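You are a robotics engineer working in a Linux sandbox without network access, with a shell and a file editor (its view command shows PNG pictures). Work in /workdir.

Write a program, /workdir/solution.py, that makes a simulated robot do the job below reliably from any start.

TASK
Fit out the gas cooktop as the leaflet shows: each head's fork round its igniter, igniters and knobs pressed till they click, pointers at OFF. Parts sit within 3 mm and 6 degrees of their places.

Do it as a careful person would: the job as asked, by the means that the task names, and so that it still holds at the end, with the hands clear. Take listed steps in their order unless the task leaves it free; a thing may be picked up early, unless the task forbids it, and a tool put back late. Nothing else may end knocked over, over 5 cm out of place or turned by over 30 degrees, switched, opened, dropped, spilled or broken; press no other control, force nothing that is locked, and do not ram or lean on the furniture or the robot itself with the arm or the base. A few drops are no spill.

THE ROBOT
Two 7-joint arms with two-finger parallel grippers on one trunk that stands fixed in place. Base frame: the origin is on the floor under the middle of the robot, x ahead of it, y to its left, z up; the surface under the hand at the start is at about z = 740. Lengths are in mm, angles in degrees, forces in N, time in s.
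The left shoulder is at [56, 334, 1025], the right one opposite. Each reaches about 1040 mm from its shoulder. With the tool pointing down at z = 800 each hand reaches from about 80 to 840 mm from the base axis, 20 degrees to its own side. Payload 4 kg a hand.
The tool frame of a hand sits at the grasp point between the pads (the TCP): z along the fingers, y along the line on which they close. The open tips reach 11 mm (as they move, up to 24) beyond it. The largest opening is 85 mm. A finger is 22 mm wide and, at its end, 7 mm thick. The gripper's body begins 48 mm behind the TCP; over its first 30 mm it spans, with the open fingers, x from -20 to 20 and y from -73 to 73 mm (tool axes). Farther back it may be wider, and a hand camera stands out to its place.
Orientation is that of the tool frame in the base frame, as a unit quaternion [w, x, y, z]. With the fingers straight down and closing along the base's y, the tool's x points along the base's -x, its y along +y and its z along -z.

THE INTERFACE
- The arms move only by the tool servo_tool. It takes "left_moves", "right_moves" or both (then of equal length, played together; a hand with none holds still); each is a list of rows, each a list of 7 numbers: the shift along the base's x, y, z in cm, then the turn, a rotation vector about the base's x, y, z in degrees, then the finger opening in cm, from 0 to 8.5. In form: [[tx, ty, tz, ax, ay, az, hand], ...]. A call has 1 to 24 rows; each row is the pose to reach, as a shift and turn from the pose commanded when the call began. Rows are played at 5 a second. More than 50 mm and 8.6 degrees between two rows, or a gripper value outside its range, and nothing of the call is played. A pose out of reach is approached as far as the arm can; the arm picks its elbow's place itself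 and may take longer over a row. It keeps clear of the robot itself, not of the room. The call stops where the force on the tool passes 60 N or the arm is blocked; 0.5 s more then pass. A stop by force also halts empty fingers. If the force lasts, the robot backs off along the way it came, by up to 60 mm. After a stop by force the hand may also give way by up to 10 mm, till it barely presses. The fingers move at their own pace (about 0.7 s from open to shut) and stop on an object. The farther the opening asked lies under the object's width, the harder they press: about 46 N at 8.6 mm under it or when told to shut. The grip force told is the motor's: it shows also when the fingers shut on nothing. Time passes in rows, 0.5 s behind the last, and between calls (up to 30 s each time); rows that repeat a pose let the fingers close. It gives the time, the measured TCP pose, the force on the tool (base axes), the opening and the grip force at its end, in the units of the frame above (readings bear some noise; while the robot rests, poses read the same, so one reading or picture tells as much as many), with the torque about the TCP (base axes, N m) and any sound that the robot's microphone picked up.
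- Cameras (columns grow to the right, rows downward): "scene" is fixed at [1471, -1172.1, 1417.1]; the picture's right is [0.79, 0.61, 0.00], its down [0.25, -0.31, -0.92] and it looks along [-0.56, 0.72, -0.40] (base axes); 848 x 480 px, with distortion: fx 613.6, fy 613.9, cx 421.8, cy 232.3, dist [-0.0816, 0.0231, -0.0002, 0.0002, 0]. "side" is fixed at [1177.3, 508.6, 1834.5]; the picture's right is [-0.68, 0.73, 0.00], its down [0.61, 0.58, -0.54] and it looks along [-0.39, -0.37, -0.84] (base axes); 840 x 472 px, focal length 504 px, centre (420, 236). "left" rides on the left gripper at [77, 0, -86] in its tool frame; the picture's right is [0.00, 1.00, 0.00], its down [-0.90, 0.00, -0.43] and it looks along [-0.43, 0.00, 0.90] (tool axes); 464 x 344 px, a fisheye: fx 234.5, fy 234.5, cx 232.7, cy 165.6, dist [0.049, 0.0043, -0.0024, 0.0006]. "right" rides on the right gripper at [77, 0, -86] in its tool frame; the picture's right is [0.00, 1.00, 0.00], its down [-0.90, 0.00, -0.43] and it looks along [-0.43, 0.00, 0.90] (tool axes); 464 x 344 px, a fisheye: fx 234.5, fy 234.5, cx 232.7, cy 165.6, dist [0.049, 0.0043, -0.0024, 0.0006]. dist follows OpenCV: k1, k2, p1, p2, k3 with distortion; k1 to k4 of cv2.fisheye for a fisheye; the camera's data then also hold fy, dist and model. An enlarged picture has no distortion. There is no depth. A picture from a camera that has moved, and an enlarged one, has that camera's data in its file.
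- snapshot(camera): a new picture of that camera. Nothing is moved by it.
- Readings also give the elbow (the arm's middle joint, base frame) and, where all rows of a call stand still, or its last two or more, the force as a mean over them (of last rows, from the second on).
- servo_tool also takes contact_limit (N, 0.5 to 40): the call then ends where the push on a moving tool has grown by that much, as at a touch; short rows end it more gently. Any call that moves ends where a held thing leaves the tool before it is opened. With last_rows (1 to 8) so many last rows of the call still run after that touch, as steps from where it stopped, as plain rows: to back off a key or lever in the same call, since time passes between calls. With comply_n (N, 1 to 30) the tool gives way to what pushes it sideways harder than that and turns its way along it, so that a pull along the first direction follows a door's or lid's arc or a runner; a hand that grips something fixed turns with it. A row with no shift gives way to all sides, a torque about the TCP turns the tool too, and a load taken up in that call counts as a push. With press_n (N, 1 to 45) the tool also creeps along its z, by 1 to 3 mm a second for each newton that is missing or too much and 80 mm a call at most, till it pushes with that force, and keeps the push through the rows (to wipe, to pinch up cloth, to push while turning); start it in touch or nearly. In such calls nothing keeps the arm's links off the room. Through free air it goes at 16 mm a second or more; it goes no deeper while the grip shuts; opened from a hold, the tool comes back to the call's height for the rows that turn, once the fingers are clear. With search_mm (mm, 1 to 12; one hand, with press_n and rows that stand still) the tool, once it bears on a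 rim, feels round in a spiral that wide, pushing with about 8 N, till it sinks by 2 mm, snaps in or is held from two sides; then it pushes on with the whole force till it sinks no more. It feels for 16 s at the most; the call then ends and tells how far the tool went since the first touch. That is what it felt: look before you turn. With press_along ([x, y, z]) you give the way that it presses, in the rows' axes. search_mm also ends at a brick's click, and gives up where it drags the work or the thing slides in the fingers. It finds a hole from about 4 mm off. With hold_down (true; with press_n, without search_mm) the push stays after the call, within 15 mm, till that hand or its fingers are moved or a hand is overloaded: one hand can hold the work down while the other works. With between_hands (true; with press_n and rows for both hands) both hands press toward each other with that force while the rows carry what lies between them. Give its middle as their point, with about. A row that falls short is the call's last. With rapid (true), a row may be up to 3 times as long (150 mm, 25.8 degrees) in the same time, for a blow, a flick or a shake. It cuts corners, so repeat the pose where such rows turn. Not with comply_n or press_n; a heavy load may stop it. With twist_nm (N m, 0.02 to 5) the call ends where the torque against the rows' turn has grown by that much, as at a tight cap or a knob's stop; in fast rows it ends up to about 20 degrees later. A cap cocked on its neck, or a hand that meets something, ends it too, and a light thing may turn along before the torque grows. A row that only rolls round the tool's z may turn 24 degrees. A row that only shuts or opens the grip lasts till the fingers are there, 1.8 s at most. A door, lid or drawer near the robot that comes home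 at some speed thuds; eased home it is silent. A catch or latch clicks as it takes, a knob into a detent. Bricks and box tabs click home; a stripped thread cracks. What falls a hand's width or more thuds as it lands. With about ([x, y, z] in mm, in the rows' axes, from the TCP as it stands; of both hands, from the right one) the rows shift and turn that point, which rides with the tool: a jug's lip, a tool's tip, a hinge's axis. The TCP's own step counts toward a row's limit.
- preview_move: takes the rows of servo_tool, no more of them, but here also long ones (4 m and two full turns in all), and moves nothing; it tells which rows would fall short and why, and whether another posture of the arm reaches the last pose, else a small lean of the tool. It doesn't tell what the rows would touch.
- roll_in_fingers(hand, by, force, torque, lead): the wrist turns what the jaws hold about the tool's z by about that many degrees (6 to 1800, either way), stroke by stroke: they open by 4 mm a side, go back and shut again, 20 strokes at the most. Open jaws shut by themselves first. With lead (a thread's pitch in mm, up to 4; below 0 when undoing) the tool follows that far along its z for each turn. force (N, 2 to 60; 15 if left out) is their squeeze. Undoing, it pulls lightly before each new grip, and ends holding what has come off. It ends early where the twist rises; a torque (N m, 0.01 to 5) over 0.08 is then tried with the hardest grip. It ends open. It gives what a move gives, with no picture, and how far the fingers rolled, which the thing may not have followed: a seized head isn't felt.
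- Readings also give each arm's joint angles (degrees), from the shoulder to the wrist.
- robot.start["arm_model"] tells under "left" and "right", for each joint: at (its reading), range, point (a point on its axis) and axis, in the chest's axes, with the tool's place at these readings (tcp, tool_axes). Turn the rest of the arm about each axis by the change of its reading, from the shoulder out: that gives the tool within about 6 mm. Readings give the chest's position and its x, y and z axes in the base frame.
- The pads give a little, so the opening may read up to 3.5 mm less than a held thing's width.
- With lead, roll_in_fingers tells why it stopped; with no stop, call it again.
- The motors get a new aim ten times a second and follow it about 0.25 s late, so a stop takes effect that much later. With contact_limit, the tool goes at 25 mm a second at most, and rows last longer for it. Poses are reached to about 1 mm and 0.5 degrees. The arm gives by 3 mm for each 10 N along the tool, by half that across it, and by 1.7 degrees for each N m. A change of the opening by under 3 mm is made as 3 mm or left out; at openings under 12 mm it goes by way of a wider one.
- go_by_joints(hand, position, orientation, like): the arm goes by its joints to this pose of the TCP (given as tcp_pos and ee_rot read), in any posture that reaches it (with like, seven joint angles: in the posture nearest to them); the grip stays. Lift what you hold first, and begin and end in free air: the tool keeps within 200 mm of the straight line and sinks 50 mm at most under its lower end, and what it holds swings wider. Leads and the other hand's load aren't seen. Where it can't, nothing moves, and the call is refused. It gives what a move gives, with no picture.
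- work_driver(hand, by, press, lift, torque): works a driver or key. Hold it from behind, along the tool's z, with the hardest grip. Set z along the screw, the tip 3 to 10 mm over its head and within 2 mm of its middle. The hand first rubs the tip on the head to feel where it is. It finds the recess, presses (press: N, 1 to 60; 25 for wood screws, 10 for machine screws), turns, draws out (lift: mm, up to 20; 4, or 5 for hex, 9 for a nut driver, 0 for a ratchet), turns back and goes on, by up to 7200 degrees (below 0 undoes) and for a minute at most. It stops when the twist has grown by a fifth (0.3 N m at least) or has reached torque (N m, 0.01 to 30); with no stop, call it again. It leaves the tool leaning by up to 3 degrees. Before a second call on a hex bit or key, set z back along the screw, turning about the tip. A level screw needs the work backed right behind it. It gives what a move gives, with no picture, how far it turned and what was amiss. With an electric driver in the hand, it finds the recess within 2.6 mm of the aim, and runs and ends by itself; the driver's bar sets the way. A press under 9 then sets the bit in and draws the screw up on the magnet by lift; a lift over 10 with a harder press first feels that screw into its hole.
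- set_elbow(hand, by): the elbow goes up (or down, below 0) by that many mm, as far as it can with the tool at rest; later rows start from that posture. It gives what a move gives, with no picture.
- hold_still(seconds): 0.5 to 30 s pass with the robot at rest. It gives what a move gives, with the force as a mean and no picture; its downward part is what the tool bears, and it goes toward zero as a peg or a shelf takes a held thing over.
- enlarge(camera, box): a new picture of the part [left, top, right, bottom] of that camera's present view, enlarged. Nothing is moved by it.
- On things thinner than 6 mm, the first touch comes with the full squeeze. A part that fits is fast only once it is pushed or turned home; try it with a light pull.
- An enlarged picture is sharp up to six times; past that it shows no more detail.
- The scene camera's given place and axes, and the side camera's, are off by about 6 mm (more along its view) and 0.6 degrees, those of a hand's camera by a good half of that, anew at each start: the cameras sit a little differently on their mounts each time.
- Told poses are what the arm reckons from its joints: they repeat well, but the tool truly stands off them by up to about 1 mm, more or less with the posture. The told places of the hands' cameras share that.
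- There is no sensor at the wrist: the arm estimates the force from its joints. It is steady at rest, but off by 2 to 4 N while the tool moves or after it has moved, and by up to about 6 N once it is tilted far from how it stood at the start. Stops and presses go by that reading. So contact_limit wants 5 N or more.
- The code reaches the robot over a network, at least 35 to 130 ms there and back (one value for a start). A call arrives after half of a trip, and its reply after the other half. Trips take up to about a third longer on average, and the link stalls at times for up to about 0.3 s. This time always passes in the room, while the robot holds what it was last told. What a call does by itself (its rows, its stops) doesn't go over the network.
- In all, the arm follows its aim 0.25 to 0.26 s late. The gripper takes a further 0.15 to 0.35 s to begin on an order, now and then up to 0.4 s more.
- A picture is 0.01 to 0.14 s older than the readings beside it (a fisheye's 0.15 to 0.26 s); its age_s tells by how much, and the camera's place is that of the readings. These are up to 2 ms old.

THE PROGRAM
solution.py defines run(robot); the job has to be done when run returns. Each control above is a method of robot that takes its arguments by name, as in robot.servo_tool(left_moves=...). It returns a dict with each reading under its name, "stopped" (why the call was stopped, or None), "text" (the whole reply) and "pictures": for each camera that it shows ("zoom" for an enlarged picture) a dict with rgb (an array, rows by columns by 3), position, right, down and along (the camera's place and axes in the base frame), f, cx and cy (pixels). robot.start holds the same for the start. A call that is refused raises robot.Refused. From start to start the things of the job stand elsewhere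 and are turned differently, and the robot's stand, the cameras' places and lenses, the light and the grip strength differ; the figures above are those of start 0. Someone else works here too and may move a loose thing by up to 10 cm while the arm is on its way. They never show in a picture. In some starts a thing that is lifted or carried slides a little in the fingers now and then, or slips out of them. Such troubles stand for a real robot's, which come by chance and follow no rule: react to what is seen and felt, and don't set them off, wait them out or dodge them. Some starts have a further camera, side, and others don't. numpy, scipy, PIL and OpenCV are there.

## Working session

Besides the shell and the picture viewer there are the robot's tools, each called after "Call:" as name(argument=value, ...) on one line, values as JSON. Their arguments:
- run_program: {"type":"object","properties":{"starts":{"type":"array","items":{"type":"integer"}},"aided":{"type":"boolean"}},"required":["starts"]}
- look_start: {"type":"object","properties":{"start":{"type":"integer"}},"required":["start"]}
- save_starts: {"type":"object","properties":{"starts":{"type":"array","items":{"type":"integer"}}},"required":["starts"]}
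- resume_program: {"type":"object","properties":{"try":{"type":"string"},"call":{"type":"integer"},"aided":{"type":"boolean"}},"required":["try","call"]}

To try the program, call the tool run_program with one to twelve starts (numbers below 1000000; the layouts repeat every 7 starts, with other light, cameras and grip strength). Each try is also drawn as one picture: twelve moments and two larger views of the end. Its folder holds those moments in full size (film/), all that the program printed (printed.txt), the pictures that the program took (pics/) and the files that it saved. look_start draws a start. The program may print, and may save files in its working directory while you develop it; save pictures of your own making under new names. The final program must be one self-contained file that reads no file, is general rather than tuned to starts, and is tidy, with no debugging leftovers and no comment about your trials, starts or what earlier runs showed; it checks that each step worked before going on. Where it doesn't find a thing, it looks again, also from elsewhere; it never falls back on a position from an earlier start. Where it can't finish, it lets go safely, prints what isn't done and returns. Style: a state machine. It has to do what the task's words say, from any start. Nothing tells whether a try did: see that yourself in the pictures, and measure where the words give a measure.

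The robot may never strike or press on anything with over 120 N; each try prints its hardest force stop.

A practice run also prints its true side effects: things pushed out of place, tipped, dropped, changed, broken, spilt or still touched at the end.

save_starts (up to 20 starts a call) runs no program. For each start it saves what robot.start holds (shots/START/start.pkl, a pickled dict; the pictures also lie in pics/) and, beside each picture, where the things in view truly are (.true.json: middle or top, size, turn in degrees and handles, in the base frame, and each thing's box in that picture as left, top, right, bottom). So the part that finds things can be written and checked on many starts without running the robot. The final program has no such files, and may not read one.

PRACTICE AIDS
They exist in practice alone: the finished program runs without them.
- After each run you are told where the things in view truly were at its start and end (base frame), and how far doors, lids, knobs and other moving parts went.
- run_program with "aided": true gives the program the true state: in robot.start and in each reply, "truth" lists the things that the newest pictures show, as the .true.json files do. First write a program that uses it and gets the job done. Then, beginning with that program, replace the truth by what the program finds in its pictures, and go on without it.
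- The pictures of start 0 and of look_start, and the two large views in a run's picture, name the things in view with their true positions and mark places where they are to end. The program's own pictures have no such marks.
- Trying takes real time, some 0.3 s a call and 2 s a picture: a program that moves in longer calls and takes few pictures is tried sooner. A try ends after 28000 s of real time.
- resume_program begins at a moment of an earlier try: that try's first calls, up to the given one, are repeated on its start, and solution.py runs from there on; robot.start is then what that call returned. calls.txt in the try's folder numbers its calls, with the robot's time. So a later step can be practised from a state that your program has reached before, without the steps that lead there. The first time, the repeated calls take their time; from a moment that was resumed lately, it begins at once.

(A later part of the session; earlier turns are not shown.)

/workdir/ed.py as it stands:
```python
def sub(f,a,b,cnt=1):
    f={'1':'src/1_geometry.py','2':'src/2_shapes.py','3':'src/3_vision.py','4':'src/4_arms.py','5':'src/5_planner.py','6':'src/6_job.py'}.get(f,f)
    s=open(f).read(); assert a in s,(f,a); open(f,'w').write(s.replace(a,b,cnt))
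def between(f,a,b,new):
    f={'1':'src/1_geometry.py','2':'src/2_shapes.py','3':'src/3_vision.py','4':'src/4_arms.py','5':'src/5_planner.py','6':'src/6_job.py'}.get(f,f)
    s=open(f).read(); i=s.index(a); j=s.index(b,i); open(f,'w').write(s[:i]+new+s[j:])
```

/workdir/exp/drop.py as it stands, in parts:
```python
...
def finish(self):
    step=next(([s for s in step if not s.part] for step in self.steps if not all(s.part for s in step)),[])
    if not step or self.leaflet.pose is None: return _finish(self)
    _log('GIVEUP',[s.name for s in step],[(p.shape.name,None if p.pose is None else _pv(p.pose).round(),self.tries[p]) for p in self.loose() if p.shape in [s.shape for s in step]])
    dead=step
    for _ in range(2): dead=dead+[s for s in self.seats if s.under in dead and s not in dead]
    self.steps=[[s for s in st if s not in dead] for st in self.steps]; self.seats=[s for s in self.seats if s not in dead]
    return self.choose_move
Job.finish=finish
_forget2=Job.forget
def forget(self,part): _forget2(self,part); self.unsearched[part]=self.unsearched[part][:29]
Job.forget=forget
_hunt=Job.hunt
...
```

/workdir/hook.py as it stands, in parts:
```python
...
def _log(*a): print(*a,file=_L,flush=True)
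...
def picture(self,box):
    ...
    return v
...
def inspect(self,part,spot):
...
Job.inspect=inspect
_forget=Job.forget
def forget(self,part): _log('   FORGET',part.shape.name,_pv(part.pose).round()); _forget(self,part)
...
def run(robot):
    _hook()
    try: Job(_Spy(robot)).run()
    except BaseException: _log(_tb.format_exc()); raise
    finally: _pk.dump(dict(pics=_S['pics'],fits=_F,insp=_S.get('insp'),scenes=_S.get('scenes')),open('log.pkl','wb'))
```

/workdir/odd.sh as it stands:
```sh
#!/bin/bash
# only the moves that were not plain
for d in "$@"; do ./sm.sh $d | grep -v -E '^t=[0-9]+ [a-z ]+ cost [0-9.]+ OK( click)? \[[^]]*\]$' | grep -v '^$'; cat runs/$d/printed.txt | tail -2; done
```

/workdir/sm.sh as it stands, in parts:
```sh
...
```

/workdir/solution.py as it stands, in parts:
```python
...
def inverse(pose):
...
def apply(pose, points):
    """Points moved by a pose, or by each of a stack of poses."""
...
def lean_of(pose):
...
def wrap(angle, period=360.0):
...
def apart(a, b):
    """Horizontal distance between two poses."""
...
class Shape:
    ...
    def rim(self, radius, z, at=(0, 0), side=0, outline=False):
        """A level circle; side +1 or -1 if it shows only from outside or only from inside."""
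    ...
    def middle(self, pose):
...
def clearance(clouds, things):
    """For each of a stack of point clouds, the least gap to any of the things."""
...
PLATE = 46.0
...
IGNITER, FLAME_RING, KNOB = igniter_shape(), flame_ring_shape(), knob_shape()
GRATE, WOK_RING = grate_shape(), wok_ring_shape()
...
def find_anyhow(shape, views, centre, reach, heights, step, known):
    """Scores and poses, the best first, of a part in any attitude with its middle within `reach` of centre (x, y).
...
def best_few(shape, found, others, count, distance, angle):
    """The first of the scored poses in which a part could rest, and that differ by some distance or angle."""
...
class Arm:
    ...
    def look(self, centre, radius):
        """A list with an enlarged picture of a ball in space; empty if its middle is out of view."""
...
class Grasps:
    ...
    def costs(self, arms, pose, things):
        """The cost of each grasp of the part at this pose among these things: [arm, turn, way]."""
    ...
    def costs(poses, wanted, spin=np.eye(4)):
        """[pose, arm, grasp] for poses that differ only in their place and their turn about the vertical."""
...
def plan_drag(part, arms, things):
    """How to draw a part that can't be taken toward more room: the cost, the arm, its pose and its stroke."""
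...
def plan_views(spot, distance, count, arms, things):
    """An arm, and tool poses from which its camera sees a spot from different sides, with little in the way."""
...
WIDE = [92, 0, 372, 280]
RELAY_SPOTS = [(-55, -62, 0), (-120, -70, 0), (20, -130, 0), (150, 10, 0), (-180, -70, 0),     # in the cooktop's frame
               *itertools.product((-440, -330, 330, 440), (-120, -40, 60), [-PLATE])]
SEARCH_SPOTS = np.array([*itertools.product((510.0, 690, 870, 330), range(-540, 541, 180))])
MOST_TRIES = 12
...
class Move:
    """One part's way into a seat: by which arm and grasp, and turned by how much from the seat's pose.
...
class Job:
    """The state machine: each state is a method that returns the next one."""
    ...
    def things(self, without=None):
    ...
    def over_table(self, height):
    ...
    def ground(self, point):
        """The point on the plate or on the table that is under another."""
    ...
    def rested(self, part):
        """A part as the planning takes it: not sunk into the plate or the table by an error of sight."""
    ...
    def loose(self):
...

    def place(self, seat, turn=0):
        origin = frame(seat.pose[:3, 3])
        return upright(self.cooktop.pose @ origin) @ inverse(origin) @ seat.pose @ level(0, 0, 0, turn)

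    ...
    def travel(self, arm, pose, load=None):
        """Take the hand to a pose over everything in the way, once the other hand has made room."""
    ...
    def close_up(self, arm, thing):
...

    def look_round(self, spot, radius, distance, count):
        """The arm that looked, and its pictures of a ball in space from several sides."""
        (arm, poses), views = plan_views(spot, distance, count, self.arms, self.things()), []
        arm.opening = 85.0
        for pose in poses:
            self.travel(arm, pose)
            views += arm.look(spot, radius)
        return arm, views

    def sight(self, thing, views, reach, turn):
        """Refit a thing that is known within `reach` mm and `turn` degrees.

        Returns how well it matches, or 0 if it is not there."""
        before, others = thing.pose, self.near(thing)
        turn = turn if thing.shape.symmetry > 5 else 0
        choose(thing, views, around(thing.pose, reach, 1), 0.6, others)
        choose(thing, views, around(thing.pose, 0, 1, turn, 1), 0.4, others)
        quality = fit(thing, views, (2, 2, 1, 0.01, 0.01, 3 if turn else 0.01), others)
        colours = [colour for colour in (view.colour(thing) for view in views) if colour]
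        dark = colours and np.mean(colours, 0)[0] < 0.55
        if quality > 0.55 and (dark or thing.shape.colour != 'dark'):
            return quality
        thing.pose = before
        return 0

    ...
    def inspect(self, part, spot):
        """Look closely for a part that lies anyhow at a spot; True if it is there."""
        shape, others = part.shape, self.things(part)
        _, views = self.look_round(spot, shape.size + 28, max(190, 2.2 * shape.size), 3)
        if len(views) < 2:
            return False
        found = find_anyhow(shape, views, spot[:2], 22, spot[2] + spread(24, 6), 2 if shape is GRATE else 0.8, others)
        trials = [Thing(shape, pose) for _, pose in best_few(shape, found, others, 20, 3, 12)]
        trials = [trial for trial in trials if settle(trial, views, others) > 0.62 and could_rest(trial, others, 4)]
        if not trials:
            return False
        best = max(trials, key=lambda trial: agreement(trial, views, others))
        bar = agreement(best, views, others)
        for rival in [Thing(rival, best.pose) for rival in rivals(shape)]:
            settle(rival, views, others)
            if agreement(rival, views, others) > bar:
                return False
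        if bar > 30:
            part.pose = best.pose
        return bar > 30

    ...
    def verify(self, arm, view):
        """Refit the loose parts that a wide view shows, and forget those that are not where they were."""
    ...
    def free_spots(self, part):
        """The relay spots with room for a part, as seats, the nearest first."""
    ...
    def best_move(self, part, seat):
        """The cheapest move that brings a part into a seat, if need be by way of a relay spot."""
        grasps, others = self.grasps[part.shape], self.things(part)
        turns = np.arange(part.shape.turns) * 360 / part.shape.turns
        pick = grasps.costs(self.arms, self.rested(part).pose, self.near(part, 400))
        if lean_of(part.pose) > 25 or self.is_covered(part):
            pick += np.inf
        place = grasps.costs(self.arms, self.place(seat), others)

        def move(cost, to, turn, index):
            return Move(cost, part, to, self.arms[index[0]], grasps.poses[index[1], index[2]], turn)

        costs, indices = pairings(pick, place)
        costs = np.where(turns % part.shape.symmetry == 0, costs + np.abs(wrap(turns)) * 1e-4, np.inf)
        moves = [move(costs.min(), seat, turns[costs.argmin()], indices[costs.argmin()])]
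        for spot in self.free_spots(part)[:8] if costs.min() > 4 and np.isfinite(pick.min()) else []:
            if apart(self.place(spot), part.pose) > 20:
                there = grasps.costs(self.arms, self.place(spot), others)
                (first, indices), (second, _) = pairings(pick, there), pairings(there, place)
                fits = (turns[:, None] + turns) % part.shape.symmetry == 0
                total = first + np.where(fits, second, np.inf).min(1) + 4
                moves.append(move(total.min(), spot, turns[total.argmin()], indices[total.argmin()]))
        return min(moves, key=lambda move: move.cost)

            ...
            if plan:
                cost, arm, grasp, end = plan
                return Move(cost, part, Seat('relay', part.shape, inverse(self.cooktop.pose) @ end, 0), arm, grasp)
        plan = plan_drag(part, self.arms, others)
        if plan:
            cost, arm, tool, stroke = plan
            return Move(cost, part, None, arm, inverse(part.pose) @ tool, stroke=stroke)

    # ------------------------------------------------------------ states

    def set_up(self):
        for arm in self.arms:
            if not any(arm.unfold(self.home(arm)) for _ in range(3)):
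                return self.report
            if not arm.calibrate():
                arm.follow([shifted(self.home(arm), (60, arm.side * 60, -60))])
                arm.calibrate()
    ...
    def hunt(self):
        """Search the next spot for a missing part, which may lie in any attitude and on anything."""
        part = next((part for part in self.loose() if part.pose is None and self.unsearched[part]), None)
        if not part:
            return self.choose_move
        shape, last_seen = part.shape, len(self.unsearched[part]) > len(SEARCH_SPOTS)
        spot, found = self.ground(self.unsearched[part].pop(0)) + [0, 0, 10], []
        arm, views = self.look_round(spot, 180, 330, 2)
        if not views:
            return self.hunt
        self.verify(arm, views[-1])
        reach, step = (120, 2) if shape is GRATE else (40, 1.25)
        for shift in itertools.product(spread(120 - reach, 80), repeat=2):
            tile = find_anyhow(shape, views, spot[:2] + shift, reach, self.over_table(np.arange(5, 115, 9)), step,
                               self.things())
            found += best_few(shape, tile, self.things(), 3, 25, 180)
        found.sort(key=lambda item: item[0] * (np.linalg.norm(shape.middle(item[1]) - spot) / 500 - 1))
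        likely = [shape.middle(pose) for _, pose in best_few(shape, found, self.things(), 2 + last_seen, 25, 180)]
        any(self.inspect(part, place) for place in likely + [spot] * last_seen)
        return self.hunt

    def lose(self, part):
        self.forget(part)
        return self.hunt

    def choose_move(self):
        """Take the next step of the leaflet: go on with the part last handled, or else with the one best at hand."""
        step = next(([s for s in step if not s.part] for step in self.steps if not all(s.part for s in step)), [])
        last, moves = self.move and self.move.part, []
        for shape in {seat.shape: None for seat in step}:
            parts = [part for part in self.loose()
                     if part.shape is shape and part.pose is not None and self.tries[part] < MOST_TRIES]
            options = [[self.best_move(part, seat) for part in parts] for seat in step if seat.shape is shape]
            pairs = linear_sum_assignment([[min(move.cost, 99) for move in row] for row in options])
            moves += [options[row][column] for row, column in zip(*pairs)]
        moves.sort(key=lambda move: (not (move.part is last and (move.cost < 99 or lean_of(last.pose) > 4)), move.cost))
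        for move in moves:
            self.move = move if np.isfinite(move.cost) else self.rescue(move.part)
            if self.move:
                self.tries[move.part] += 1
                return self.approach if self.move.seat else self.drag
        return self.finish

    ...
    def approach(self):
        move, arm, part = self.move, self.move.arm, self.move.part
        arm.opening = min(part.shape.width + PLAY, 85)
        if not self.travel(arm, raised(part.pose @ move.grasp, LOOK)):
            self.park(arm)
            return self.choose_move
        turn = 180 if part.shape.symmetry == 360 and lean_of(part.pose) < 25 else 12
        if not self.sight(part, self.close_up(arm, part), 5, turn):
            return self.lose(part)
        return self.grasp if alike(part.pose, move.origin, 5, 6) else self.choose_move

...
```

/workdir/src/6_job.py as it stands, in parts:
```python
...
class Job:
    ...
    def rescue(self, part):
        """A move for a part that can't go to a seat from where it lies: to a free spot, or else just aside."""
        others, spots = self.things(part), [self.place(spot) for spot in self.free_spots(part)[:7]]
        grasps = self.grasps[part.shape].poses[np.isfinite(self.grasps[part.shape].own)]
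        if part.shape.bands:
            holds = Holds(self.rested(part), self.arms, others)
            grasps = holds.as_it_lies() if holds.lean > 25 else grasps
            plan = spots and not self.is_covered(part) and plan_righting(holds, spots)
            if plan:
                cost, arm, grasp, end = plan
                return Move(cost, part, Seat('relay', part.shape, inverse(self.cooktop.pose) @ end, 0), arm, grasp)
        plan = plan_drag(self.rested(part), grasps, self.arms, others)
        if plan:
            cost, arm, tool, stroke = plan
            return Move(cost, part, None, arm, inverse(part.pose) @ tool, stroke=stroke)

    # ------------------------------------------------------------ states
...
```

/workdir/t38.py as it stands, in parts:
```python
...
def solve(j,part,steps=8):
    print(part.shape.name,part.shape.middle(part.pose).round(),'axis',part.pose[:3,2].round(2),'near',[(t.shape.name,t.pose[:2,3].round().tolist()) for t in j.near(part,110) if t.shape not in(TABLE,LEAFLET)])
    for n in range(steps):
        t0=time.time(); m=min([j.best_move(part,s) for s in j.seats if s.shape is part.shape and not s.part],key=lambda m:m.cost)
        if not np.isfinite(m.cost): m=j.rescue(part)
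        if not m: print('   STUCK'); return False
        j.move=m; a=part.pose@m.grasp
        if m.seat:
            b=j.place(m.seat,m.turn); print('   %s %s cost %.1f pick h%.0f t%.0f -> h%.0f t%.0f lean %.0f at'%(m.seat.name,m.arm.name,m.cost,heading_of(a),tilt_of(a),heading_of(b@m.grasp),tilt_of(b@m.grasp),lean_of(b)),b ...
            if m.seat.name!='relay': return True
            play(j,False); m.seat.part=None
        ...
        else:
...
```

```bash
cd /workdir && cat > /tmp/e.py <<'E'
from ed import *
between('6','    def look_round(','    def sight(','''    def look_round(self, spots, radius, distance, count):
        """The arm that looked, and for each of the spots its pictures of a ball there, from several sides."""
        arm, poses = plan_views(np.mean(spots, 0), distance, count, self.arms, self.things())
        arm.opening, views = 85.0, [[] for _ in spots]
        for pose in poses:
            self.travel(arm, pose)
            views = [earlier + arm.look(spot, radius) for earlier, spot in zip(views, spots)]
        return arm, views

''')
sub('6',"_, views = self.look_round(spot, shape.size + 28,","_, (views,) = self.look_round([spot], shape.size + 28,")
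sub('6','''        if quality > 0.55 and (dark or thing.shape.colour != 'dark'):''','''        if quality > (0.55 if lean_of(before) < 25 else 0.4) and (dark or thing.shape.colour != 'dark'):''')
sub('6','''        turn = turn if thing.shape.symmetry > 5 else 0
''','''        turn = turn if thing.shape.symmetry > 5 and lean_of(before) < 25 else 0
''')
sub('6','''        turn = 180 if part.shape.symmetry == 360 and lean_of(part.pose) < 25 else 12
        if not self.sight(part, self.close_up(arm, part), 5, turn):
            return self.lose(part)
''','''        if not self.sight(part, self.close_up(arm, part), 5, 180 if part.shape.symmetry == 360 else 12):
            arm.snags.append(arm.pose)
            return self.lose(part)
''')
between('6',"        shape, last_seen = part.shape, len","    def lose(",'''        shape, last_seen = part.shape, len(self.unsearched[part]) > len(SEARCH_SPOTS)
        spot, found = self.ground(self.unsearched[part].pop(0)) + [0, 0, 10], []
        reach, step = (120, 2) if shape is GRATE else (60, 1.25)
        tiles = [spot + [*shift, 0] for shift in itertools.product({reach - 120, 120 - reach}, repeat=2)]
        arm, pictures = self.look_round(tiles, 95 + shape.size, 330, 2)
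        self.verify(arm, arm.picture(WIDE))
        for tile, views in zip(tiles, pictures):
            if views:
                poses = find_anyhow(shape, views, tile[:2], reach, self.over_table(np.arange(5, 115, 9)), step,
                                    self.things())
                found += best_few(shape, poses, self.things(), 4, 25, 180)
        found.sort(key=lambda item: item[0] * (np.linalg.norm(shape.middle(item[1]) - spot) / 500 - 1))
        likely = [shape.middle(pose) for _, pose in best_few(shape, found, self.things(), 3 + last_seen, 25, 180)]
        any(self.inspect(part, place) for place in likely + [spot] * last_seen)
        return self.hunt

''')
sub('6','''        plan = plan_drag(self.rested(part), grasps, self.arms, others)
        if plan:
            cost, arm, tool, stroke = plan
            return Move(cost, part, None, arm, inverse(part.pose) @ tool, stroke=stroke)
''','''        for move in self.clearings(part):
            if np.isfinite(move.cost):
                return move
        plan = plan_drag(self.rested(part), grasps, self.arms, others)
        if plan:
            cost, arm, tool, stroke = plan
            return Move(cost, part, None, arm, inverse(part.pose) @ tool, stroke=stroke)

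    def clearings(self, part):
        """Moves that take the loose parts close beside a part away, to spots on the table."""
        outline = apply(part.pose, part.shape.hull)[None]
        for other in self.at_hand():
            if other is not part and clearance(outline - [0, 0, 30], [other])[0] < 18:
                spots = [spot for spot in self.free_spots(other)
                         if spot.pose[2, 3] < 0 and apart(self.place(spot), part.pose) > 90 + other.shape.size]
                yield from (self.best_move(other, spot) for spot in spots[:3])
''')
sub('6','''    def place(self, seat, turn=0):''','''    def at_hand(self):
        return [part for part in self.loose() if part.pose is not None and self.tries[part] < MOST_TRIES]

    def place(self, seat, turn=0):''')
sub('6','''            parts = [part for part in self.loose()
                     if part.shape is shape and part.pose is not None and self.tries[part] < MOST_TRIES]
''','''            parts = [part for part in self.at_hand() if part.shape is shape]
''')
sub('6',"                self.tries[move.part] += 1","                self.tries[self.move.part] += 1")
sub('2','''    return s


def leaflet_shape''','''    for x in (-45, 0, 45):
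        s.rim(4.4, 14, (x, 0))
    return s


def leaflet_shape''')
sub('hook.py','''_forget=Job.forget''','''_look_round=Job.look_round
def look_round(self,spots,radius,distance,count):
    arm,views=_look_round(self,spots,radius,distance,count)
    if distance==330: _S.setdefault('hunts',[]).append(dict(name=next(p for p in self.loose() if p.pose is None and (self.unsearched[p] or 1)).shape.name,tiles=spots,views=[[v.id for v in V] for V in views],things=[(o.shape.name,o.pose) for o in self.things()],truth=_S['truth'],insp=len(_S.get('insp',[])))); _log('   HUNT%d'%(len(_S['hunts'])-1),np.mean(spots,0).round())
    return arm,views
Job.look_round=look_round
_forget=Job.forget''')
sub('hook.py',"scenes=_S.get('scenes'))","scenes=_S.get('scenes'),hunts=_S.get('hunts'))")
E
python3 /tmp/e.py; cat > exp/igdrop.py <<'E'

# ======== igniters only
_P['igniter']=.9
_cm=Job.choose_move
def choose_move(self):
    self.steps=self.steps[:1]; self.seats=[s for s in self.seats if s.shape is IGNITER]
    return _cm(self)
Job.choose_move=choose_move
def hunt(self):
    for p in self.parts:
        if p.pose is None and 0<len(self.unsearched[p])<len(SEARCH_SPOTS)-3: self.unsearched[p]=[]
    return _hunt(self)
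Job.hunt=hunt
E
cat src/[1-9]*.py hook.py exp/drop.py exp/igdrop.py > solution.py; python3 -m py_compile solution.py; (python3 t38.py H > /tmp/a.txt 2>&1 & python3 t12.py 0 >/tmp/b.txt 2>&1; wait); cut -c1-200 /tmp/a.txt; tail -3 /tmp/b.txt | cut -c1-200
```

```text
H igniter [790. 316. 745.] axis [ 0.84 -0.54  0.01] near [('cooktop', [677.0, -7.0]), ('rack', [740.0, 275.0]), ('knob', [806.0, 337.0])]
   relay left cost 9.6 pick h-33 t-59 -> h18 t30 lean 0 at [735. -67. 785.] 2s
     UNFOLD right [13.  1. 18.  1. -7.  1.  7.]
  wok ring       wok ring   left  cost 0.1 tilt 10 10 head   39  -52 [660. 603. 775.] J3 5 J6 48 63 room 61 
[] 18 moves, least room 47, 25s
```

```bash
cd /workdir && cat > /tmp/e.py <<'E'
from ed import *
sub('6','''        costs = np.where(turns % part.shape.symmetry == 0, costs + np.abs(wrap(turns)) * 1e-4, np.inf)
        moves = [move(costs.min(), seat, turns[costs.argmin()], indices[costs.argmin()])]
        for spot in self.free_spots(part)[:8] if costs.min() > 4 and np.isfinite(pick.min()) else []:
''','''        costs[(turns % part.shape.symmetry != 0) & (seat in self.seats)] = np.inf
        best = np.argmin(costs + np.abs(wrap(turns)) * 1e-4)
        moves = [move(costs[best], seat, turns[best], indices[best])]
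        awkward = costs[best] > 4 and np.isfinite(pick.min()) and seat in self.seats
        for spot in self.free_spots(part)[:8] if awkward else []:
''')
sub('t38.py',"j.move=m; a=part.pose@m.grasp","j.move=m; a=m.part.pose@m.grasp; print('  ',m.part.shape.name,end='')")
E
python3 /tmp/e.py; cat src/[1-9]*.py hook.py exp/drop.py exp/igdrop.py > solution.py; python3 -m py_compile solution.py; (python3 t38.py H > /tmp/a.txt 2>&1 & python3 t12.py 1 >/tmp/b.txt 2>&1; wait); cut -c1-200 /tmp/a.txt; tail -1 /tmp/b.txt | cut -c1-200
```

```text
H igniter [790. 316. 745.] axis [ 0.84 -0.54  0.01] near [('cooktop', [677.0, -7.0]), ('rack', [740.0, 275.0]), ('knob', [806.0, 337.0])]
   STUCK
[] 18 moves, least room 30, 20s
```

```bash
cd /workdir && cat > /tmp/e.py <<'E'
from ed import *
between('6','        """Moves that take the loose parts close','    # ------------------------------------------------------------ states','''        """Moves that take the loose parts close beside a part away; the big ones stay off the plate."""
        outline = apply(part.pose, part.shape.hull)[None] - [0, 0, 30]
        for other in self.at_hand():
            if other is not part and clearance(outline, [other])[0] < 18:
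                yield from (self.best_move(other, spot) for spot in self.free_spots(other)
                            if apart(self.place(spot), part.pose) > 90 + other.shape.size
                            and (other.shape.size < 50 or spot.pose[2, 3] < 0))

''')
sub('6',"*itertools.product((-440, -330, 330, 440), (-120, -40, 60), [-PLATE])]","*itertools.product((-550, -440, -330, 330, 440, 550), (-120, -40, 60, 160), [-PLATE])]")
E
python3 /tmp/e.py; cat src/[1-9]*.py hook.py exp/drop.py exp/igdrop.py > solution.py; python3 -m py_compile solution.py; (python3 t38.py H C > /tmp/a.txt 2>&1 & python3 t12.py 2 >/tmp/b.txt 2>&1; wait); cut -c1-200 /tmp/a.txt; tail -1 /tmp/b.txt | cut -c1-200
```

```text
H igniter [790. 316. 745.] axis [ 0.84 -0.54  0.01] near [('cooktop', [677.0, -7.0]), ('rack', [740.0, 275.0]), ('knob', [806.0, 337.0])]
   knob   relay left cost 1.7 pick h42 t25 -> h18 t25 lean 0 at [841. 532. 738.] 2s
C flame ring [677. 224. 746.] axis [-0.   -0.01  1.  ] near [('cooktop', [657.0, -14.0]), ('rack', [740.0, 275.0]), ('medium cap', [632.0, 285.0])]
   medium cap   relay left cost 0.0 pick h-5 t10 -> h8 t10 lean 0 at [709. 425. 739.] 1s
[] 18 moves, least room 47, 20s
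```

Call:
run_program(starts=[41,42,43,44,45,46,47,48], aided=true)

```text
start 41: the program ran to its end; ended at 537 s after 259 calls; force stops 0; side effects: none; picture: runs/020_start41/film.png
truly, at the start (base frame, mm): gas cooktop middle [692.0, -5.0, 772.0], turned 94.0 degrees; large burner head middle [781.0, -295.0, 746.0], turned 84.0 degrees; large burner cap middle [481.0, -295.0, 746.0], turned 101.0 degrees; pan grate middle [764.0, -466.0, 766.0], turned 69.0 degrees; medium burner head middle [683.0, -290.0, 746.0], turned 81.0 degrees; medium burner cap middle [639.0, 282.0, 746.0], turned 98.0 degrees; pan grate middle [466.0, -464.0, 766.0], turned 71.0 degrees; small burner head middle [583.0, -281.0, 746.0], turned 95.0 degrees; small burner cap middle [563.0, 305.0, 746.0], turned 73.0 degrees; pan grate middle [513.0, 445.0, 766.0], turned 93.0 degrees; flame ring middle [682.0, 372.0, 747.0], turned 62.0 degrees; wok ring middle [698.0, 537.0, 752.0], turned 90.0 degrees; igniter middle [785.0, 275.0, 763.0], turned 90.0 degrees; burner knob middle [896.0, 294.0, 752.0], turned 77.0 degrees; igniter middle [740.0, 275.0, 763.0], turned 90.0 degrees; burner knob middle [768.0, 405.0, 752.0], turned 119.0 degrees
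truly, at the end (base frame, mm): gas cooktop middle [692.0, -5.0, 772.0], turned 94.0 degrees; large burner head middle [781.0, -295.0, 746.0], turned 84.0 degrees; large burner cap middle [481.0, -295.0, 746.0], turned 101.0 degrees; pan grate middle [764.0, -466.0, 766.0], turned 69.0 degrees; medium burner head middle [683.0, -290.0, 746.0], turned 81.0 degrees; medium burner cap middle [639.0, 282.0, 746.0], turned 98.0 degrees; pan grate middle [466.0, -464.0, 766.0], turned 71.0 degrees; small burner head middle [583.0, -281.0, 746.0], turned 95.0 degrees; small burner cap middle [563.0, 305.0, 746.0], turned 73.0 degrees; pan grate middle [513.0, 445.0, 766.0], turned 93.0 degrees; flame ring middle [682.0, 372.0, 747.0], turned 62.0 degrees; wok ring middle [698.0, 537.0, 752.0], turned 90.0 degrees; igniter middle [785.0, 275.0, 763.0], turned 90.0 degrees; burner knob middle [896.0, 294.0, 752.0], turned 77.0 degrees; igniter middle [537.0, 90.0, 804.0], turned 70.0 degrees; burner knob middle [768.0, 405.0, 752.0], turned 119.0 degrees
The cooktop is fitted out.

start 42: the program ran to its end; ended at 793 s after 397 calls; force stops 0; side effects: none; picture: runs/020_start42/film.png
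truly, at the start (base frame, mm): gas cooktop middle [657.0, -15.0, 772.0], turned 88.0 degrees; large burner head middle [782.0, -295.0, 746.0], turned 94.0 degrees; large burner cap middle [490.0, -304.0, 746.0], turned 82.0 degrees; pan grate middle [820.0, -466.0, 766.0], turned 65.0 degrees; medium burner head middle [683.0, -296.0, 746.0], turned 101.0 degrees; medium burner cap middle [635.0, 284.0, 746.0], turned 75.0 degrees; pan grate middle [552.0, -503.0, 766.0], turned 100.0 degrees; small burner head middle [577.0, -328.0, 746.0], turned 95.0 degrees; small burner cap middle [484.0, 268.0, 746.0], turned 57.0 degrees; pan grate middle [510.0, 477.0, 766.0], turned 102.0 degrees; flame ring middle [725.0, 337.0, 747.0], turned 86.0 degrees; wok ring middle [696.0, 563.0, 752.0], turned 89.0 degrees; igniter middle [785.0, 275.0, 763.0], turned 90.0 degrees; burner knob middle [868.0, 309.0, 752.0], turned 93.0 degrees; igniter middle [740.0, 275.0, 763.0], turned 90.0 degrees; burner knob middle [903.0, 394.0, 752.0], turned 86.0 degrees
truly, at the end (base frame, mm): gas cooktop middle [657.0, -15.0, 772.0], turned 88.0 degrees; large burner head middle [782.0, -295.0, 746.0], turned 94.0 degrees; large burner cap middle [490.0, -304.0, 746.0], turned 82.0 degrees; pan grate middle [820.0, -466.0, 766.0], turned 65.0 degrees; medium burner head middle [683.0, -296.0, 746.0], turned 101.0 degrees; medium burner cap middle [635.0, 284.0, 746.0], turned 75.0 degrees; pan grate middle [552.0, -503.0, 766.0], turned 100.0 degrees; small burner head middle [577.0, -328.0, 746.0], turned 95.0 degrees; small burner cap middle [484.0, 268.0, 746.0], turned 57.0 degrees; pan grate middle [510.0, 477.0, 766.0], turned 102.0 degrees; flame ring middle [725.0,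 337.0, 747.0], turned 86.0 degrees; wok ring middle [696.0, 563.0, 752.0], turned 89.0 degrees; igniter middle [771.0, 279.0, 761.0], turned -133.0 degrees; burner knob middle [868.0, 309.0, 752.0], turned 93.0 degrees; igniter middle [512.0, 94.0, 804.0], turned 98.0 degrees; burner knob middle [903.0, 394.0, 752.0], turned 86.0 degrees
The cooktop is fitted out.

start 43: the program ran to its end; ended at 1039 s after 519 calls; force stops 0; side effects: none; picture: runs/020_start43/film.png
truly, at the start (base frame, mm): gas cooktop middle [655.0, 12.0, 772.0], turned 90.0 degrees; large burner head middle [805.0, -306.0, 746.0], turned 78.0 degrees; large burner cap middle [412.0, -279.0, 746.0], turned 80.0 degrees; pan grate middle [769.0, -488.0, 766.0], turned 79.0 degrees; medium burner head middle [682.0, -275.0, 746.0], turned 87.0 degrees; medium burner cap middle [608.0, 322.0, 746.0], turned 74.0 degrees; pan grate middle [478.0, -460.0, 766.0], turned 98.0 degrees; small burner head middle [581.0, -260.0, 746.0], turned 95.0 degrees; small burner cap middle [514.0, 290.0, 746.0], turned 106.0 degrees; pan grate middle [450.0, 458.0, 766.0], turned 90.0 degrees; flame ring middle [693.0, 380.0, 747.0], turned 97.0 degrees; wok ring middle [664.0, 495.0, 752.0], turned 85.0 degrees; igniter middle [785.0, 275.0, 763.0], turned 90.0 degrees; burner knob middle [909.0, 331.0, 752.0], turned 88.0 degrees; igniter middle [740.0, 275.0, 763.0], turned 90.0 degrees; burner knob middle [786.0, 337.0, 752.0], turned 92.0 degrees
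truly, at the end (base frame, mm): gas cooktop middle [655.0, 12.0, 772.0], turned 90.0 degrees; large burner head middle [805.0, -306.0, 746.0], turned 78.0 degrees; large burner cap middle [412.0, -279.0, 746.0], turned 80.0 degrees; pan grate middle [769.0, -488.0, 766.0], turned 79.0 degrees; medium burner head middle [682.0, -275.0, 746.0], turned 87.0 degrees; medium burner cap middle [608.0, 322.0, 746.0], turned 74.0 degrees; pan grate middle [478.0, -460.0, 766.0], turned 98.0 degrees; small burner head middle [581.0, -260.0, 746.0], turned 95.0 degrees; small burner cap middle [514.0, 290.0, 746.0], turned 106.0 degrees; pan grate middle [450.0, 458.0, 766.0], turned 90.0 degrees; flame ring middle [693.0, 380.0, 747.0], turned 97.0 degrees; wok ring middle [664.0, 495.0, 752.0], turned 85.0 degrees; igniter middle [507.0, 117.0, 804.0], turned 172.0 degrees; burner knob middle [909.0, 331.0, 752.0], turned 88.0 degrees; igniter middle [712.0, 117.0, 804.0], turned -159.0 degrees; burner knob middle [775.0, 451.0, 752.0], turned 92.0 degrees
The cooktop is fitted out.

start 44: the program ran to its end; ended at 618 s after 317 calls; force stops 0; side effects: none; picture: runs/020_start44/film.png
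truly, at the start (base frame, mm): gas cooktop middle [666.0, -10.0, 772.0], turned 90.0 degrees; large burner head middle [783.0, -316.0, 746.0], turned 81.0 degrees; large burner cap middle [419.0, -288.0, 746.0], turned 97.0 degrees; pan grate middle [779.0, -477.0, 766.0], turned 79.0 degrees; medium burner head middle [679.0, -315.0, 746.0], turned 83.0 degrees; medium burner cap middle [631.0, 280.0, 746.0], turned 82.0 degrees; pan grate middle [478.0, -443.0, 766.0], turned 96.0 degrees; small burner head middle [564.0, -283.0, 746.0], turned 104.0 degrees; small burner cap middle [454.0, 258.0, 746.0], turned 91.0 degrees; pan grate middle [484.0, 453.0, 766.0], turned 93.0 degrees; flame ring middle [707.0, 362.0, 747.0], turned 88.0 degrees; wok ring middle [696.0, 489.0, 752.0], turned 96.0 degrees; igniter middle [785.0, 275.0, 763.0], turned 90.0 degrees; burner knob middle [914.0, 274.0, 752.0], turned 81.0 degrees; igniter middle [740.0, 275.0, 763.0], turned 90.0 degrees; burner knob middle [857.0, 432.0, 752.0], turned 88.0 degrees
truly, at the end (base frame, mm): gas cooktop middle [666.0, -10.0, 772.0], turned 90.0 degrees; large burner head middle [783.0, -316.0, 746.0], turned 81.0 degrees; large burner cap middle [419.0, -288.0, 746.0], turned 97.0 degrees; pan grate middle [779.0, -477.0, 766.0], turned 79.0 degrees; medium burner head middle [679.0, -315.0, 746.0], turned 83.0 degrees; medium burner cap middle [621.0, 346.0, 746.0], turned 82.0 degrees; pan grate middle [478.0, -443.0, 766.0], turned 96.0 degrees; small burner head middle [564.0, -283.0, 746.0], turned 104.0 degrees; small burner cap middle [454.0, 258.0, 746.0], turned 91.0 degrees; pan grate middle [484.0, 453.0, 766.0], turned 93.0 degrees; flame ring middle [707.0, 362.0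, 747.0], turned 88.0 degrees; wok ring middle [696.0, 489.0, 752.0], turned 96.0 degrees; igniter middle [798.0, 276.0, 761.0], turned 90.0 degrees; burner knob middle [914.0, 274.0, 752.0], turned 81.0 degrees; igniter middle [548.0, -116.0, 804.0], turned 52.0 degrees; burner knob middle [857.0, 432.0, 752.0], turned 88.0 degrees
The cooktop is fitted out.

start 45: the program ran to its end; ended at 514 s after 251 calls; force stops 0; side effects: none; picture: runs/020_start45/film.png
truly, at the start (base frame, mm): gas cooktop middle [678.0, -9.0, 772.0], turned 85.0 degrees; large burner head middle [776.0, -307.0, 746.0], turned 95.0 degrees; large burner cap middle [468.0, -312.0, 746.0], turned 65.0 degrees; pan grate middle [748.0, -468.0, 766.0], turned 80.0 degrees; medium burner head middle [680.0, -287.0, 746.0], turned 91.0 degrees; medium burner cap middle [608.0, 303.0, 746.0], turned 84.0 degrees; pan grate middle [468.0, -485.0, 766.0], turned 95.0 degrees; small burner head middle [592.0, -313.0, 746.0], turned 106.0 degrees; small burner cap middle [501.0, 280.0, 746.0], turned 79.0 degrees; pan grate middle [493.0, 461.0, 766.0], turned 75.0 degrees; flame ring middle [666.0, 394.0, 747.0], turned 79.0 degrees; wok ring middle [693.0, 551.0, 752.0], turned 88.0 degrees; igniter middle [785.0, 275.0, 763.0], turned 90.0 degrees; burner knob middle [808.0, 335.0, 752.0], turned 63.0 degrees; igniter middle [740.0, 275.0, 763.0], turned 90.0 degrees; burner knob middle [884.0, 367.0, 752.0], turned 77.0 degrees
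truly, at the end (base frame, mm): gas cooktop middle [678.0, -9.0, 772.0], turned 85.0 degrees; large burner head middle [776.0, -307.0, 746.0], turned 95.0 degrees; large burner cap middle [468.0, -312.0, 746.0], turned 65.0 degrees; pan grate middle [748.0, -468.0, 766.0], turned 80.0 degrees; medium burner head middle [680.0, -287.0, 746.0], turned 91.0 degrees; medium burner cap middle [608.0, 303.0, 746.0], turned 84.0 degrees; pan grate middle [468.0, -485.0, 766.0], turned 95.0 degrees; small burner head middle [592.0, -313.0, 746.0], turned 106.0 degrees; small burner cap middle [501.0, 280.0, 746.0], turned 79.0 degrees; pan grate middle [493.0, 461.0, 766.0], turned 75.0 degrees; flame ring middle [666.0, 394.0, 747.0], turned 79.0 degrees; wok ring middle [693.0, 551.0, 752.0], turned 88.0 degrees; igniter middle [785.0, 275.0, 763.0], turned 90.0 degrees; burner knob middle [808.0, 335.0, 752.0], turned 63.0 degrees; igniter middle [552.0, -104.0, 804.0], turned 56.0 degrees; burner knob middle [884.0, 367.0, 752.0], turned 77.0 degrees
The cooktop is fitted out.

start 46: the program ran to its end; ended at 421 s after 238 calls; force stops 0; side effects: none; picture: runs/020_start46/film.png
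truly, at the start (base frame, mm): gas cooktop middle [689.0, -4.0, 772.0], turned 94.0 degrees; large burner head middle [790.0, -299.0, 746.0], turned 67.0 degrees; large burner cap middle [455.0, -300.0, 746.0], turned 90.0 degrees; pan grate middle [769.0, -465.0, 766.0], turned 84.0 degrees; medium burner head middle [678.0, -313.0, 746.0], turned 109.0 degrees; medium burner cap middle [624.0, 306.0, 746.0], turned 81.0 degrees; pan grate middle [493.0, -469.0, 766.0], turned 83.0 degrees; small burner head middle [586.0, -303.0, 746.0], turned 94.0 degrees; small burner cap middle [445.0, 297.0, 746.0], turned 78.0 degrees; pan grate middle [489.0, 478.0, 766.0], turned 96.0 degrees; flame ring middle [699.0, 395.0, 747.0], turned 86.0 degrees; wok ring middle [683.0, 542.0, 752.0], turned 104.0 degrees; igniter middle [785.0, 275.0, 763.0], turned 90.0 degrees; burner knob middle [856.0, 340.0, 752.0], turned 74.0 degrees; igniter middle [740.0, 275.0, 763.0], turned 90.0 degrees; burner knob middle [773.0, 422.0, 752.0], turned 90.0 degrees
truly, at the end (base frame, mm): gas cooktop middle [689.0, -4.0, 772.0], turned 94.0 degrees; large burner head middle [790.0, -299.0, 746.0], turned 67.0 degrees; large burner cap middle [455.0, -300.0, 746.0], turned 90.0 degrees; pan grate middle [769.0, -465.0, 766.0], turned 84.0 degrees; medium burner head middle [678.0, -313.0, 746.0], turned 109.0 degrees; medium burner cap middle [624.0, 306.0, 746.0], turned 81.0 degrees; pan grate middle [493.0, -469.0, 766.0], turned 83.0 degrees; small burner head middle [586.0, -303.0, 746.0], turned 94.0 degrees; small burner cap middle [445.0, 297.0, 746.0], turned 78.0 degrees; pan grate middle [489.0, 478.0, 766.0], turned 96.0 degrees; flame ring middle [699.0, 395.0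, 747.0], turned 86.0 degrees; wok ring middle [683.0, 542.0, 752.0], turned 104.0 degrees; igniter middle [738.0, 104.0, 804.0], turned 59.0 degrees; burner knob middle [856.0, 340.0, 752.0], turned 74.0 degrees; igniter middle [579.0, -118.0, 804.0], turned 56.0 degrees; burner knob middle [773.0, 422.0, 752.0], turned 90.0 degrees
The cooktop is fitted out.

start 47: the program ran to its end; ended at 529 s after 284 calls; force stops 0; side effects: none; picture: runs/020_start47/film.png
truly, at the start (base frame, mm): gas cooktop middle [689.0, -13.0, 772.0], turned 89.0 degrees; large burner head middle [825.0, -297.0, 746.0], turned 103.0 degrees; large burner cap middle [510.0, -312.0, 746.0], turned 92.0 degrees; pan grate middle [737.0, -451.0, 766.0], turned 86.0 degrees; medium burner head middle [692.0, -293.0, 746.0], turned 59.0 degrees; medium burner cap middle [611.0, 289.0, 746.0], turned 81.0 degrees; pan grate middle [509.0, -492.0, 766.0], turned 90.0 degrees; small burner head middle [595.0, -304.0, 746.0], turned 93.0 degrees; small burner cap middle [500.0, 277.0, 746.0], turned 105.0 degrees; pan grate middle [506.0, 469.0, 766.0], turned 123.0 degrees; flame ring middle [691.0, 398.0, 747.0], turned 102.0 degrees; wok ring middle [705.0, 530.0, 752.0], turned 90.0 degrees; igniter middle [785.0, 275.0, 763.0], turned 90.0 degrees; burner knob middle [869.0, 291.0, 752.0], turned 89.0 degrees; igniter middle [740.0, 275.0, 763.0], turned 90.0 degrees; burner knob middle [774.0, 344.0, 752.0], turned 84.0 degrees
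truly, at the end (base frame, mm): gas cooktop middle [689.0, -13.0, 772.0], turned 89.0 degrees; large burner head middle [825.0, -297.0, 746.0], turned 103.0 degrees; large burner cap middle [510.0, -312.0, 746.0], turned 92.0 degrees; pan grate middle [737.0, -451.0, 766.0], turned 86.0 degrees; medium burner head middle [692.0, -293.0, 746.0], turned 59.0 degrees; medium burner cap middle [611.0, 289.0, 746.0], turned 81.0 degrees; pan grate middle [509.0, -492.0, 766.0], turned 90.0 degrees; small burner head middle [595.0, -304.0, 746.0], turned 93.0 degrees; small burner cap middle [500.0, 277.0, 746.0], turned 105.0 degrees; pan grate middle [506.0, 469.0, 766.0], turned 123.0 degrees; flame ring middle [691.0, 398.0, 747.0], turned 102.0 degrees; wok ring middle [705.0, 530.0, 752.0], turned 90.0 degrees; igniter middle [747.0, 91.0, 804.0], turned 173.0 degrees; burner knob middle [869.0, 291.0, 752.0], turned 89.0 degrees; igniter middle [542.0, 94.0, 804.0], turned -170.0 degrees; burner knob middle [774.0, 344.0, 752.0], turned 84.0 degrees
The cooktop is fitted out.

start 48: the program ran to its end; ended at 476 s after 267 calls; force stops 0; side effects: none; picture: runs/020_start48/film.png
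truly, at the start (base frame, mm): gas cooktop middle [692.0, -5.0, 772.0], turned 94.0 degrees; large burner head middle [781.0, -295.0, 746.0], turned 84.0 degrees; large burner cap middle [481.0, -295.0, 746.0], turned 101.0 degrees; pan grate middle [764.0, -466.0, 766.0], turned 69.0 degrees; medium burner head middle [683.0, -290.0, 746.0], turned 81.0 degrees; medium burner cap middle [639.0, 282.0, 746.0], turned 98.0 degrees; pan grate middle [466.0, -464.0, 766.0], turned 71.0 degrees; small burner head middle [583.0, -281.0, 746.0], turned 95.0 degrees; small burner cap middle [563.0, 305.0, 746.0], turned 73.0 degrees; pan grate middle [513.0, 445.0, 766.0], turned 93.0 degrees; flame ring middle [682.0, 372.0, 747.0], turned 62.0 degrees; wok ring middle [698.0, 537.0, 752.0], turned 90.0 degrees; igniter middle [785.0, 275.0, 763.0], turned 90.0 degrees; burner knob middle [896.0, 294.0, 752.0], turned 77.0 degrees; igniter middle [740.0, 275.0, 763.0], turned 90.0 degrees; burner knob middle [768.0, 405.0, 752.0], turned 119.0 degrees
truly, at the end (base frame, mm): gas cooktop middle [692.0, -5.0, 772.0], turned 94.0 degrees; large burner head middle [781.0, -295.0, 746.0], turned 84.0 degrees; large burner cap middle [481.0, -295.0, 746.0], turned 101.0 degrees; pan grate middle [764.0, -466.0, 766.0], turned 69.0 degrees; medium burner head middle [683.0, -290.0, 746.0], turned 81.0 degrees; medium burner cap middle [639.0, 282.0, 746.0], turned 98.0 degrees; pan grate middle [466.0, -464.0, 766.0], turned 71.0 degrees; small burner head middle [583.0, -281.0, 746.0], turned 95.0 degrees; small burner cap middle [563.0, 305.0, 746.0], turned 73.0 degrees; pan grate middle [513.0, 445.0, 766.0], turned 93.0 degrees; flame ring middle [682.0, 372.0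, 747.0], turned 62.0 degrees; wok ring middle [698.0, 537.0, 752.0], turned 90.0 degrees; igniter middle [741.0, 104.0, 804.0], turned 92.0 degrees; burner knob middle [896.0, 294.0, 752.0], turned 77.0 degrees; igniter middle [582.0, -118.0, 804.0], turned 56.0 degrees; burner knob middle [768.0, 405.0, 752.0], turned 119.0 degrees
The cooktop is fitted out.
```

```bash
cd /workdir; ./odd.sh $(cd runs; ls -d 020_*) | cut -c1-200; grep -h GIVEUP runs/020_*/log.txt | cut -c1-250
```

```text
== 020_start41
 hunt insp- insp- insp- hunt insp- insp- insp- hunt insp- insp- insp- hunt insp- insp- insp- hunt hunt
t=448 large igniter left cost 0.0
t=492 medium igniter left cost 0.0
t=497 medium igniter left cost 0.0 OK click [0.1 0.1 0.3 0. 0. ] GIVEUP
REPORT t=537 real=847
The cooktop is fitted out.
== 020_start42
t=138 small igniter left cost 0.0 DROP heldF PUT_BACK FORGET(igniter) insp+
t=195 relay left lean 90 cost 4.5 OK [ 0.3 0.6 0.5 -0.4 0.8]
t=252 relay left lean 89 cost 3.3 OK [ 0. 0.1 -0.9 0.2 0. ]
t=328 large igniter left cost 0.0 DROP heldF PUT_BACK FORGET(igniter) insp+
t=388 large igniter left lean 1 cost 0.0 OK click [-0. -0.1 1.6 -0.2 0. ]
t=422 small igniter left cost 0.0 DROP heldF PUT_BACK FORGET(igniter) insp- insp- insp- insp- insp- hunt insp- insp- insp- hunt insp- insp- insp- hunt insp- insp- insp- hunt insp- insp- insp- hunt hun
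REPORT t=793 real=1085
The cooktop is fitted out.
== 020_start43
 FORGET(medium)
t=96 small igniter left cost 0.0 DROP heldF PUT_BACK FORGET(igniter) insp+
t=155 relay left cost 0.2 DROP heldF PUT_BACK FORGET(knob) insp+
t=219 relay left lean 89 cost 8.8 heldF PUT_BACK FORGET(igniter) insp+
t=361 relay left lean 89 cost 8.6 FORGET(igniter) insp+
t=460 small igniter left cost 0.4 probe OK click [0. 0. 1.1 0.1 0. ]
t=513 relay left cost 0.0 DROP heldF PUT_BACK FORGET(igniter) insp+
t=562 relay left lean 180 cost 9.7 NOT [-3. 0.5 0.2 -0.1 1. ]
t=628 relay left lean 91 cost 3.8 NOT [-0.8 2.1 -1.3 0.1 0. ]
t=666 large igniter right cost 0.0 FORGET(igniter) insp+
t=722 relay left lean 180 cost 7.4 OK [-1.2 1.6 -0.3 -0.1 0.3]
t=783 relay left lean 90 cost 4.7 FORGET(igniter) insp+
t=902 relay left cost 0.0 DROP heldF PUT_BACK FORGET(igniter) insp+
t=951 relay left lean 89 cost 6.6 OK [-0.8 -1.5 -0.2 -0.2 0. ]
REPORT t=1039 real=1276
The cooktop is fitted out.
== 020_start44
t=177 medium igniter left cost 0.0
t=213 small igniter left cost 0.0 DROP heldF PUT_BACK FORGET(igniter) insp- insp- insp- insp- insp- hunt FORGET(medium) insp- insp- insp- hunt insp- insp- insp- hunt insp- insp- insp- hunt insp- insp-
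REPORT t=618 real=942
The cooktop is fitted out.
== 020_start45
 FORGET(medium) hunt insp- insp- insp- hunt insp- insp- insp- hunt insp- insp- insp- hunt insp- insp- insp- hunt hunt
t=420 medium igniter left cost 0.0
t=475 large igniter left cost 0.0 OK click [ 0.4 0.3 -0.1 -0. 0. ] GIVEUP
REPORT t=514 real=825
The cooktop is fitted out.
== 020_start46
t=135 large igniter left cost 0.0
t=182 medium igniter left cost 0.0
t=218 small igniter left cost 0.0 DROP heldF PUT_BACK FORGET(igniter) insp+
t=268 relay left lean 51 cost 2.6 PUT_BACK FORGET(igniter) insp- insp+
t=340 relay left lean 50 cost 4.2 OK [-0.8 -0.3 -0.4 -0. 0. ]
REPORT t=421 real=703
The cooktop is fitted out.
== 020_start47
t=136 medium igniter left cost 0.0 DROP heldF PUT_BACK FORGET(igniter) insp+
t=193 relay left lean 89 cost 7.5 OK [ 0.2 -0.2 -0.8 -0. 0. ]
t=338 small igniter left cost 0.0 DROP heldF PUT_BACK FORGET(igniter) insp+
t=389 relay left lean 65 cost 3.5 PUT_BACK FORGET(igniter) insp+
t=448 relay left lean 63 cost 5.3 OK [0.1 0.1 1.9 0.2 0. ]
REPORT t=529 real=804
The cooktop is fitted out.
== 020_start48
 FORGET(small)
t=134 large igniter left cost 0.0
t=183 medium igniter left cost 0.0
t=188 medium igniter left cost 0.0 probe OK click [0. 0. 1.3 0.8 0. ]
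t=240 small igniter left cost 0.0 DROP heldF PUT_BACK FORGET(igniter) insp+
t=309 small igniter left cost 0.0 probe NOT click [ 2.2 -1.3 3.2 -0. 3.5]
t=350 small igniter left lean 4 cost 0.0 probe NOT click [ 1.3 -0.1 3. 0.3 0. ]
t=387 small igniter left cost 0.0 probe NOT click [ 2.4 -0.4 3.4 0.1 3.5]
t=421 small igniter left lean 3 cost 0.1 probe OK click [ 0.3 -0.3 2. 0.8 0. ]
REPORT t=476 real=696
The cooktop is fitted out.
GIVEUP ['small igniter'] [('igniter', None, 0)]
GIVEUP ['small igniter'] [('igniter', None, 1)]
GIVEUP ['small igniter'] [('igniter', None, 1)]
GIVEUP ['small igniter'] [('igniter', None, 0)]
```

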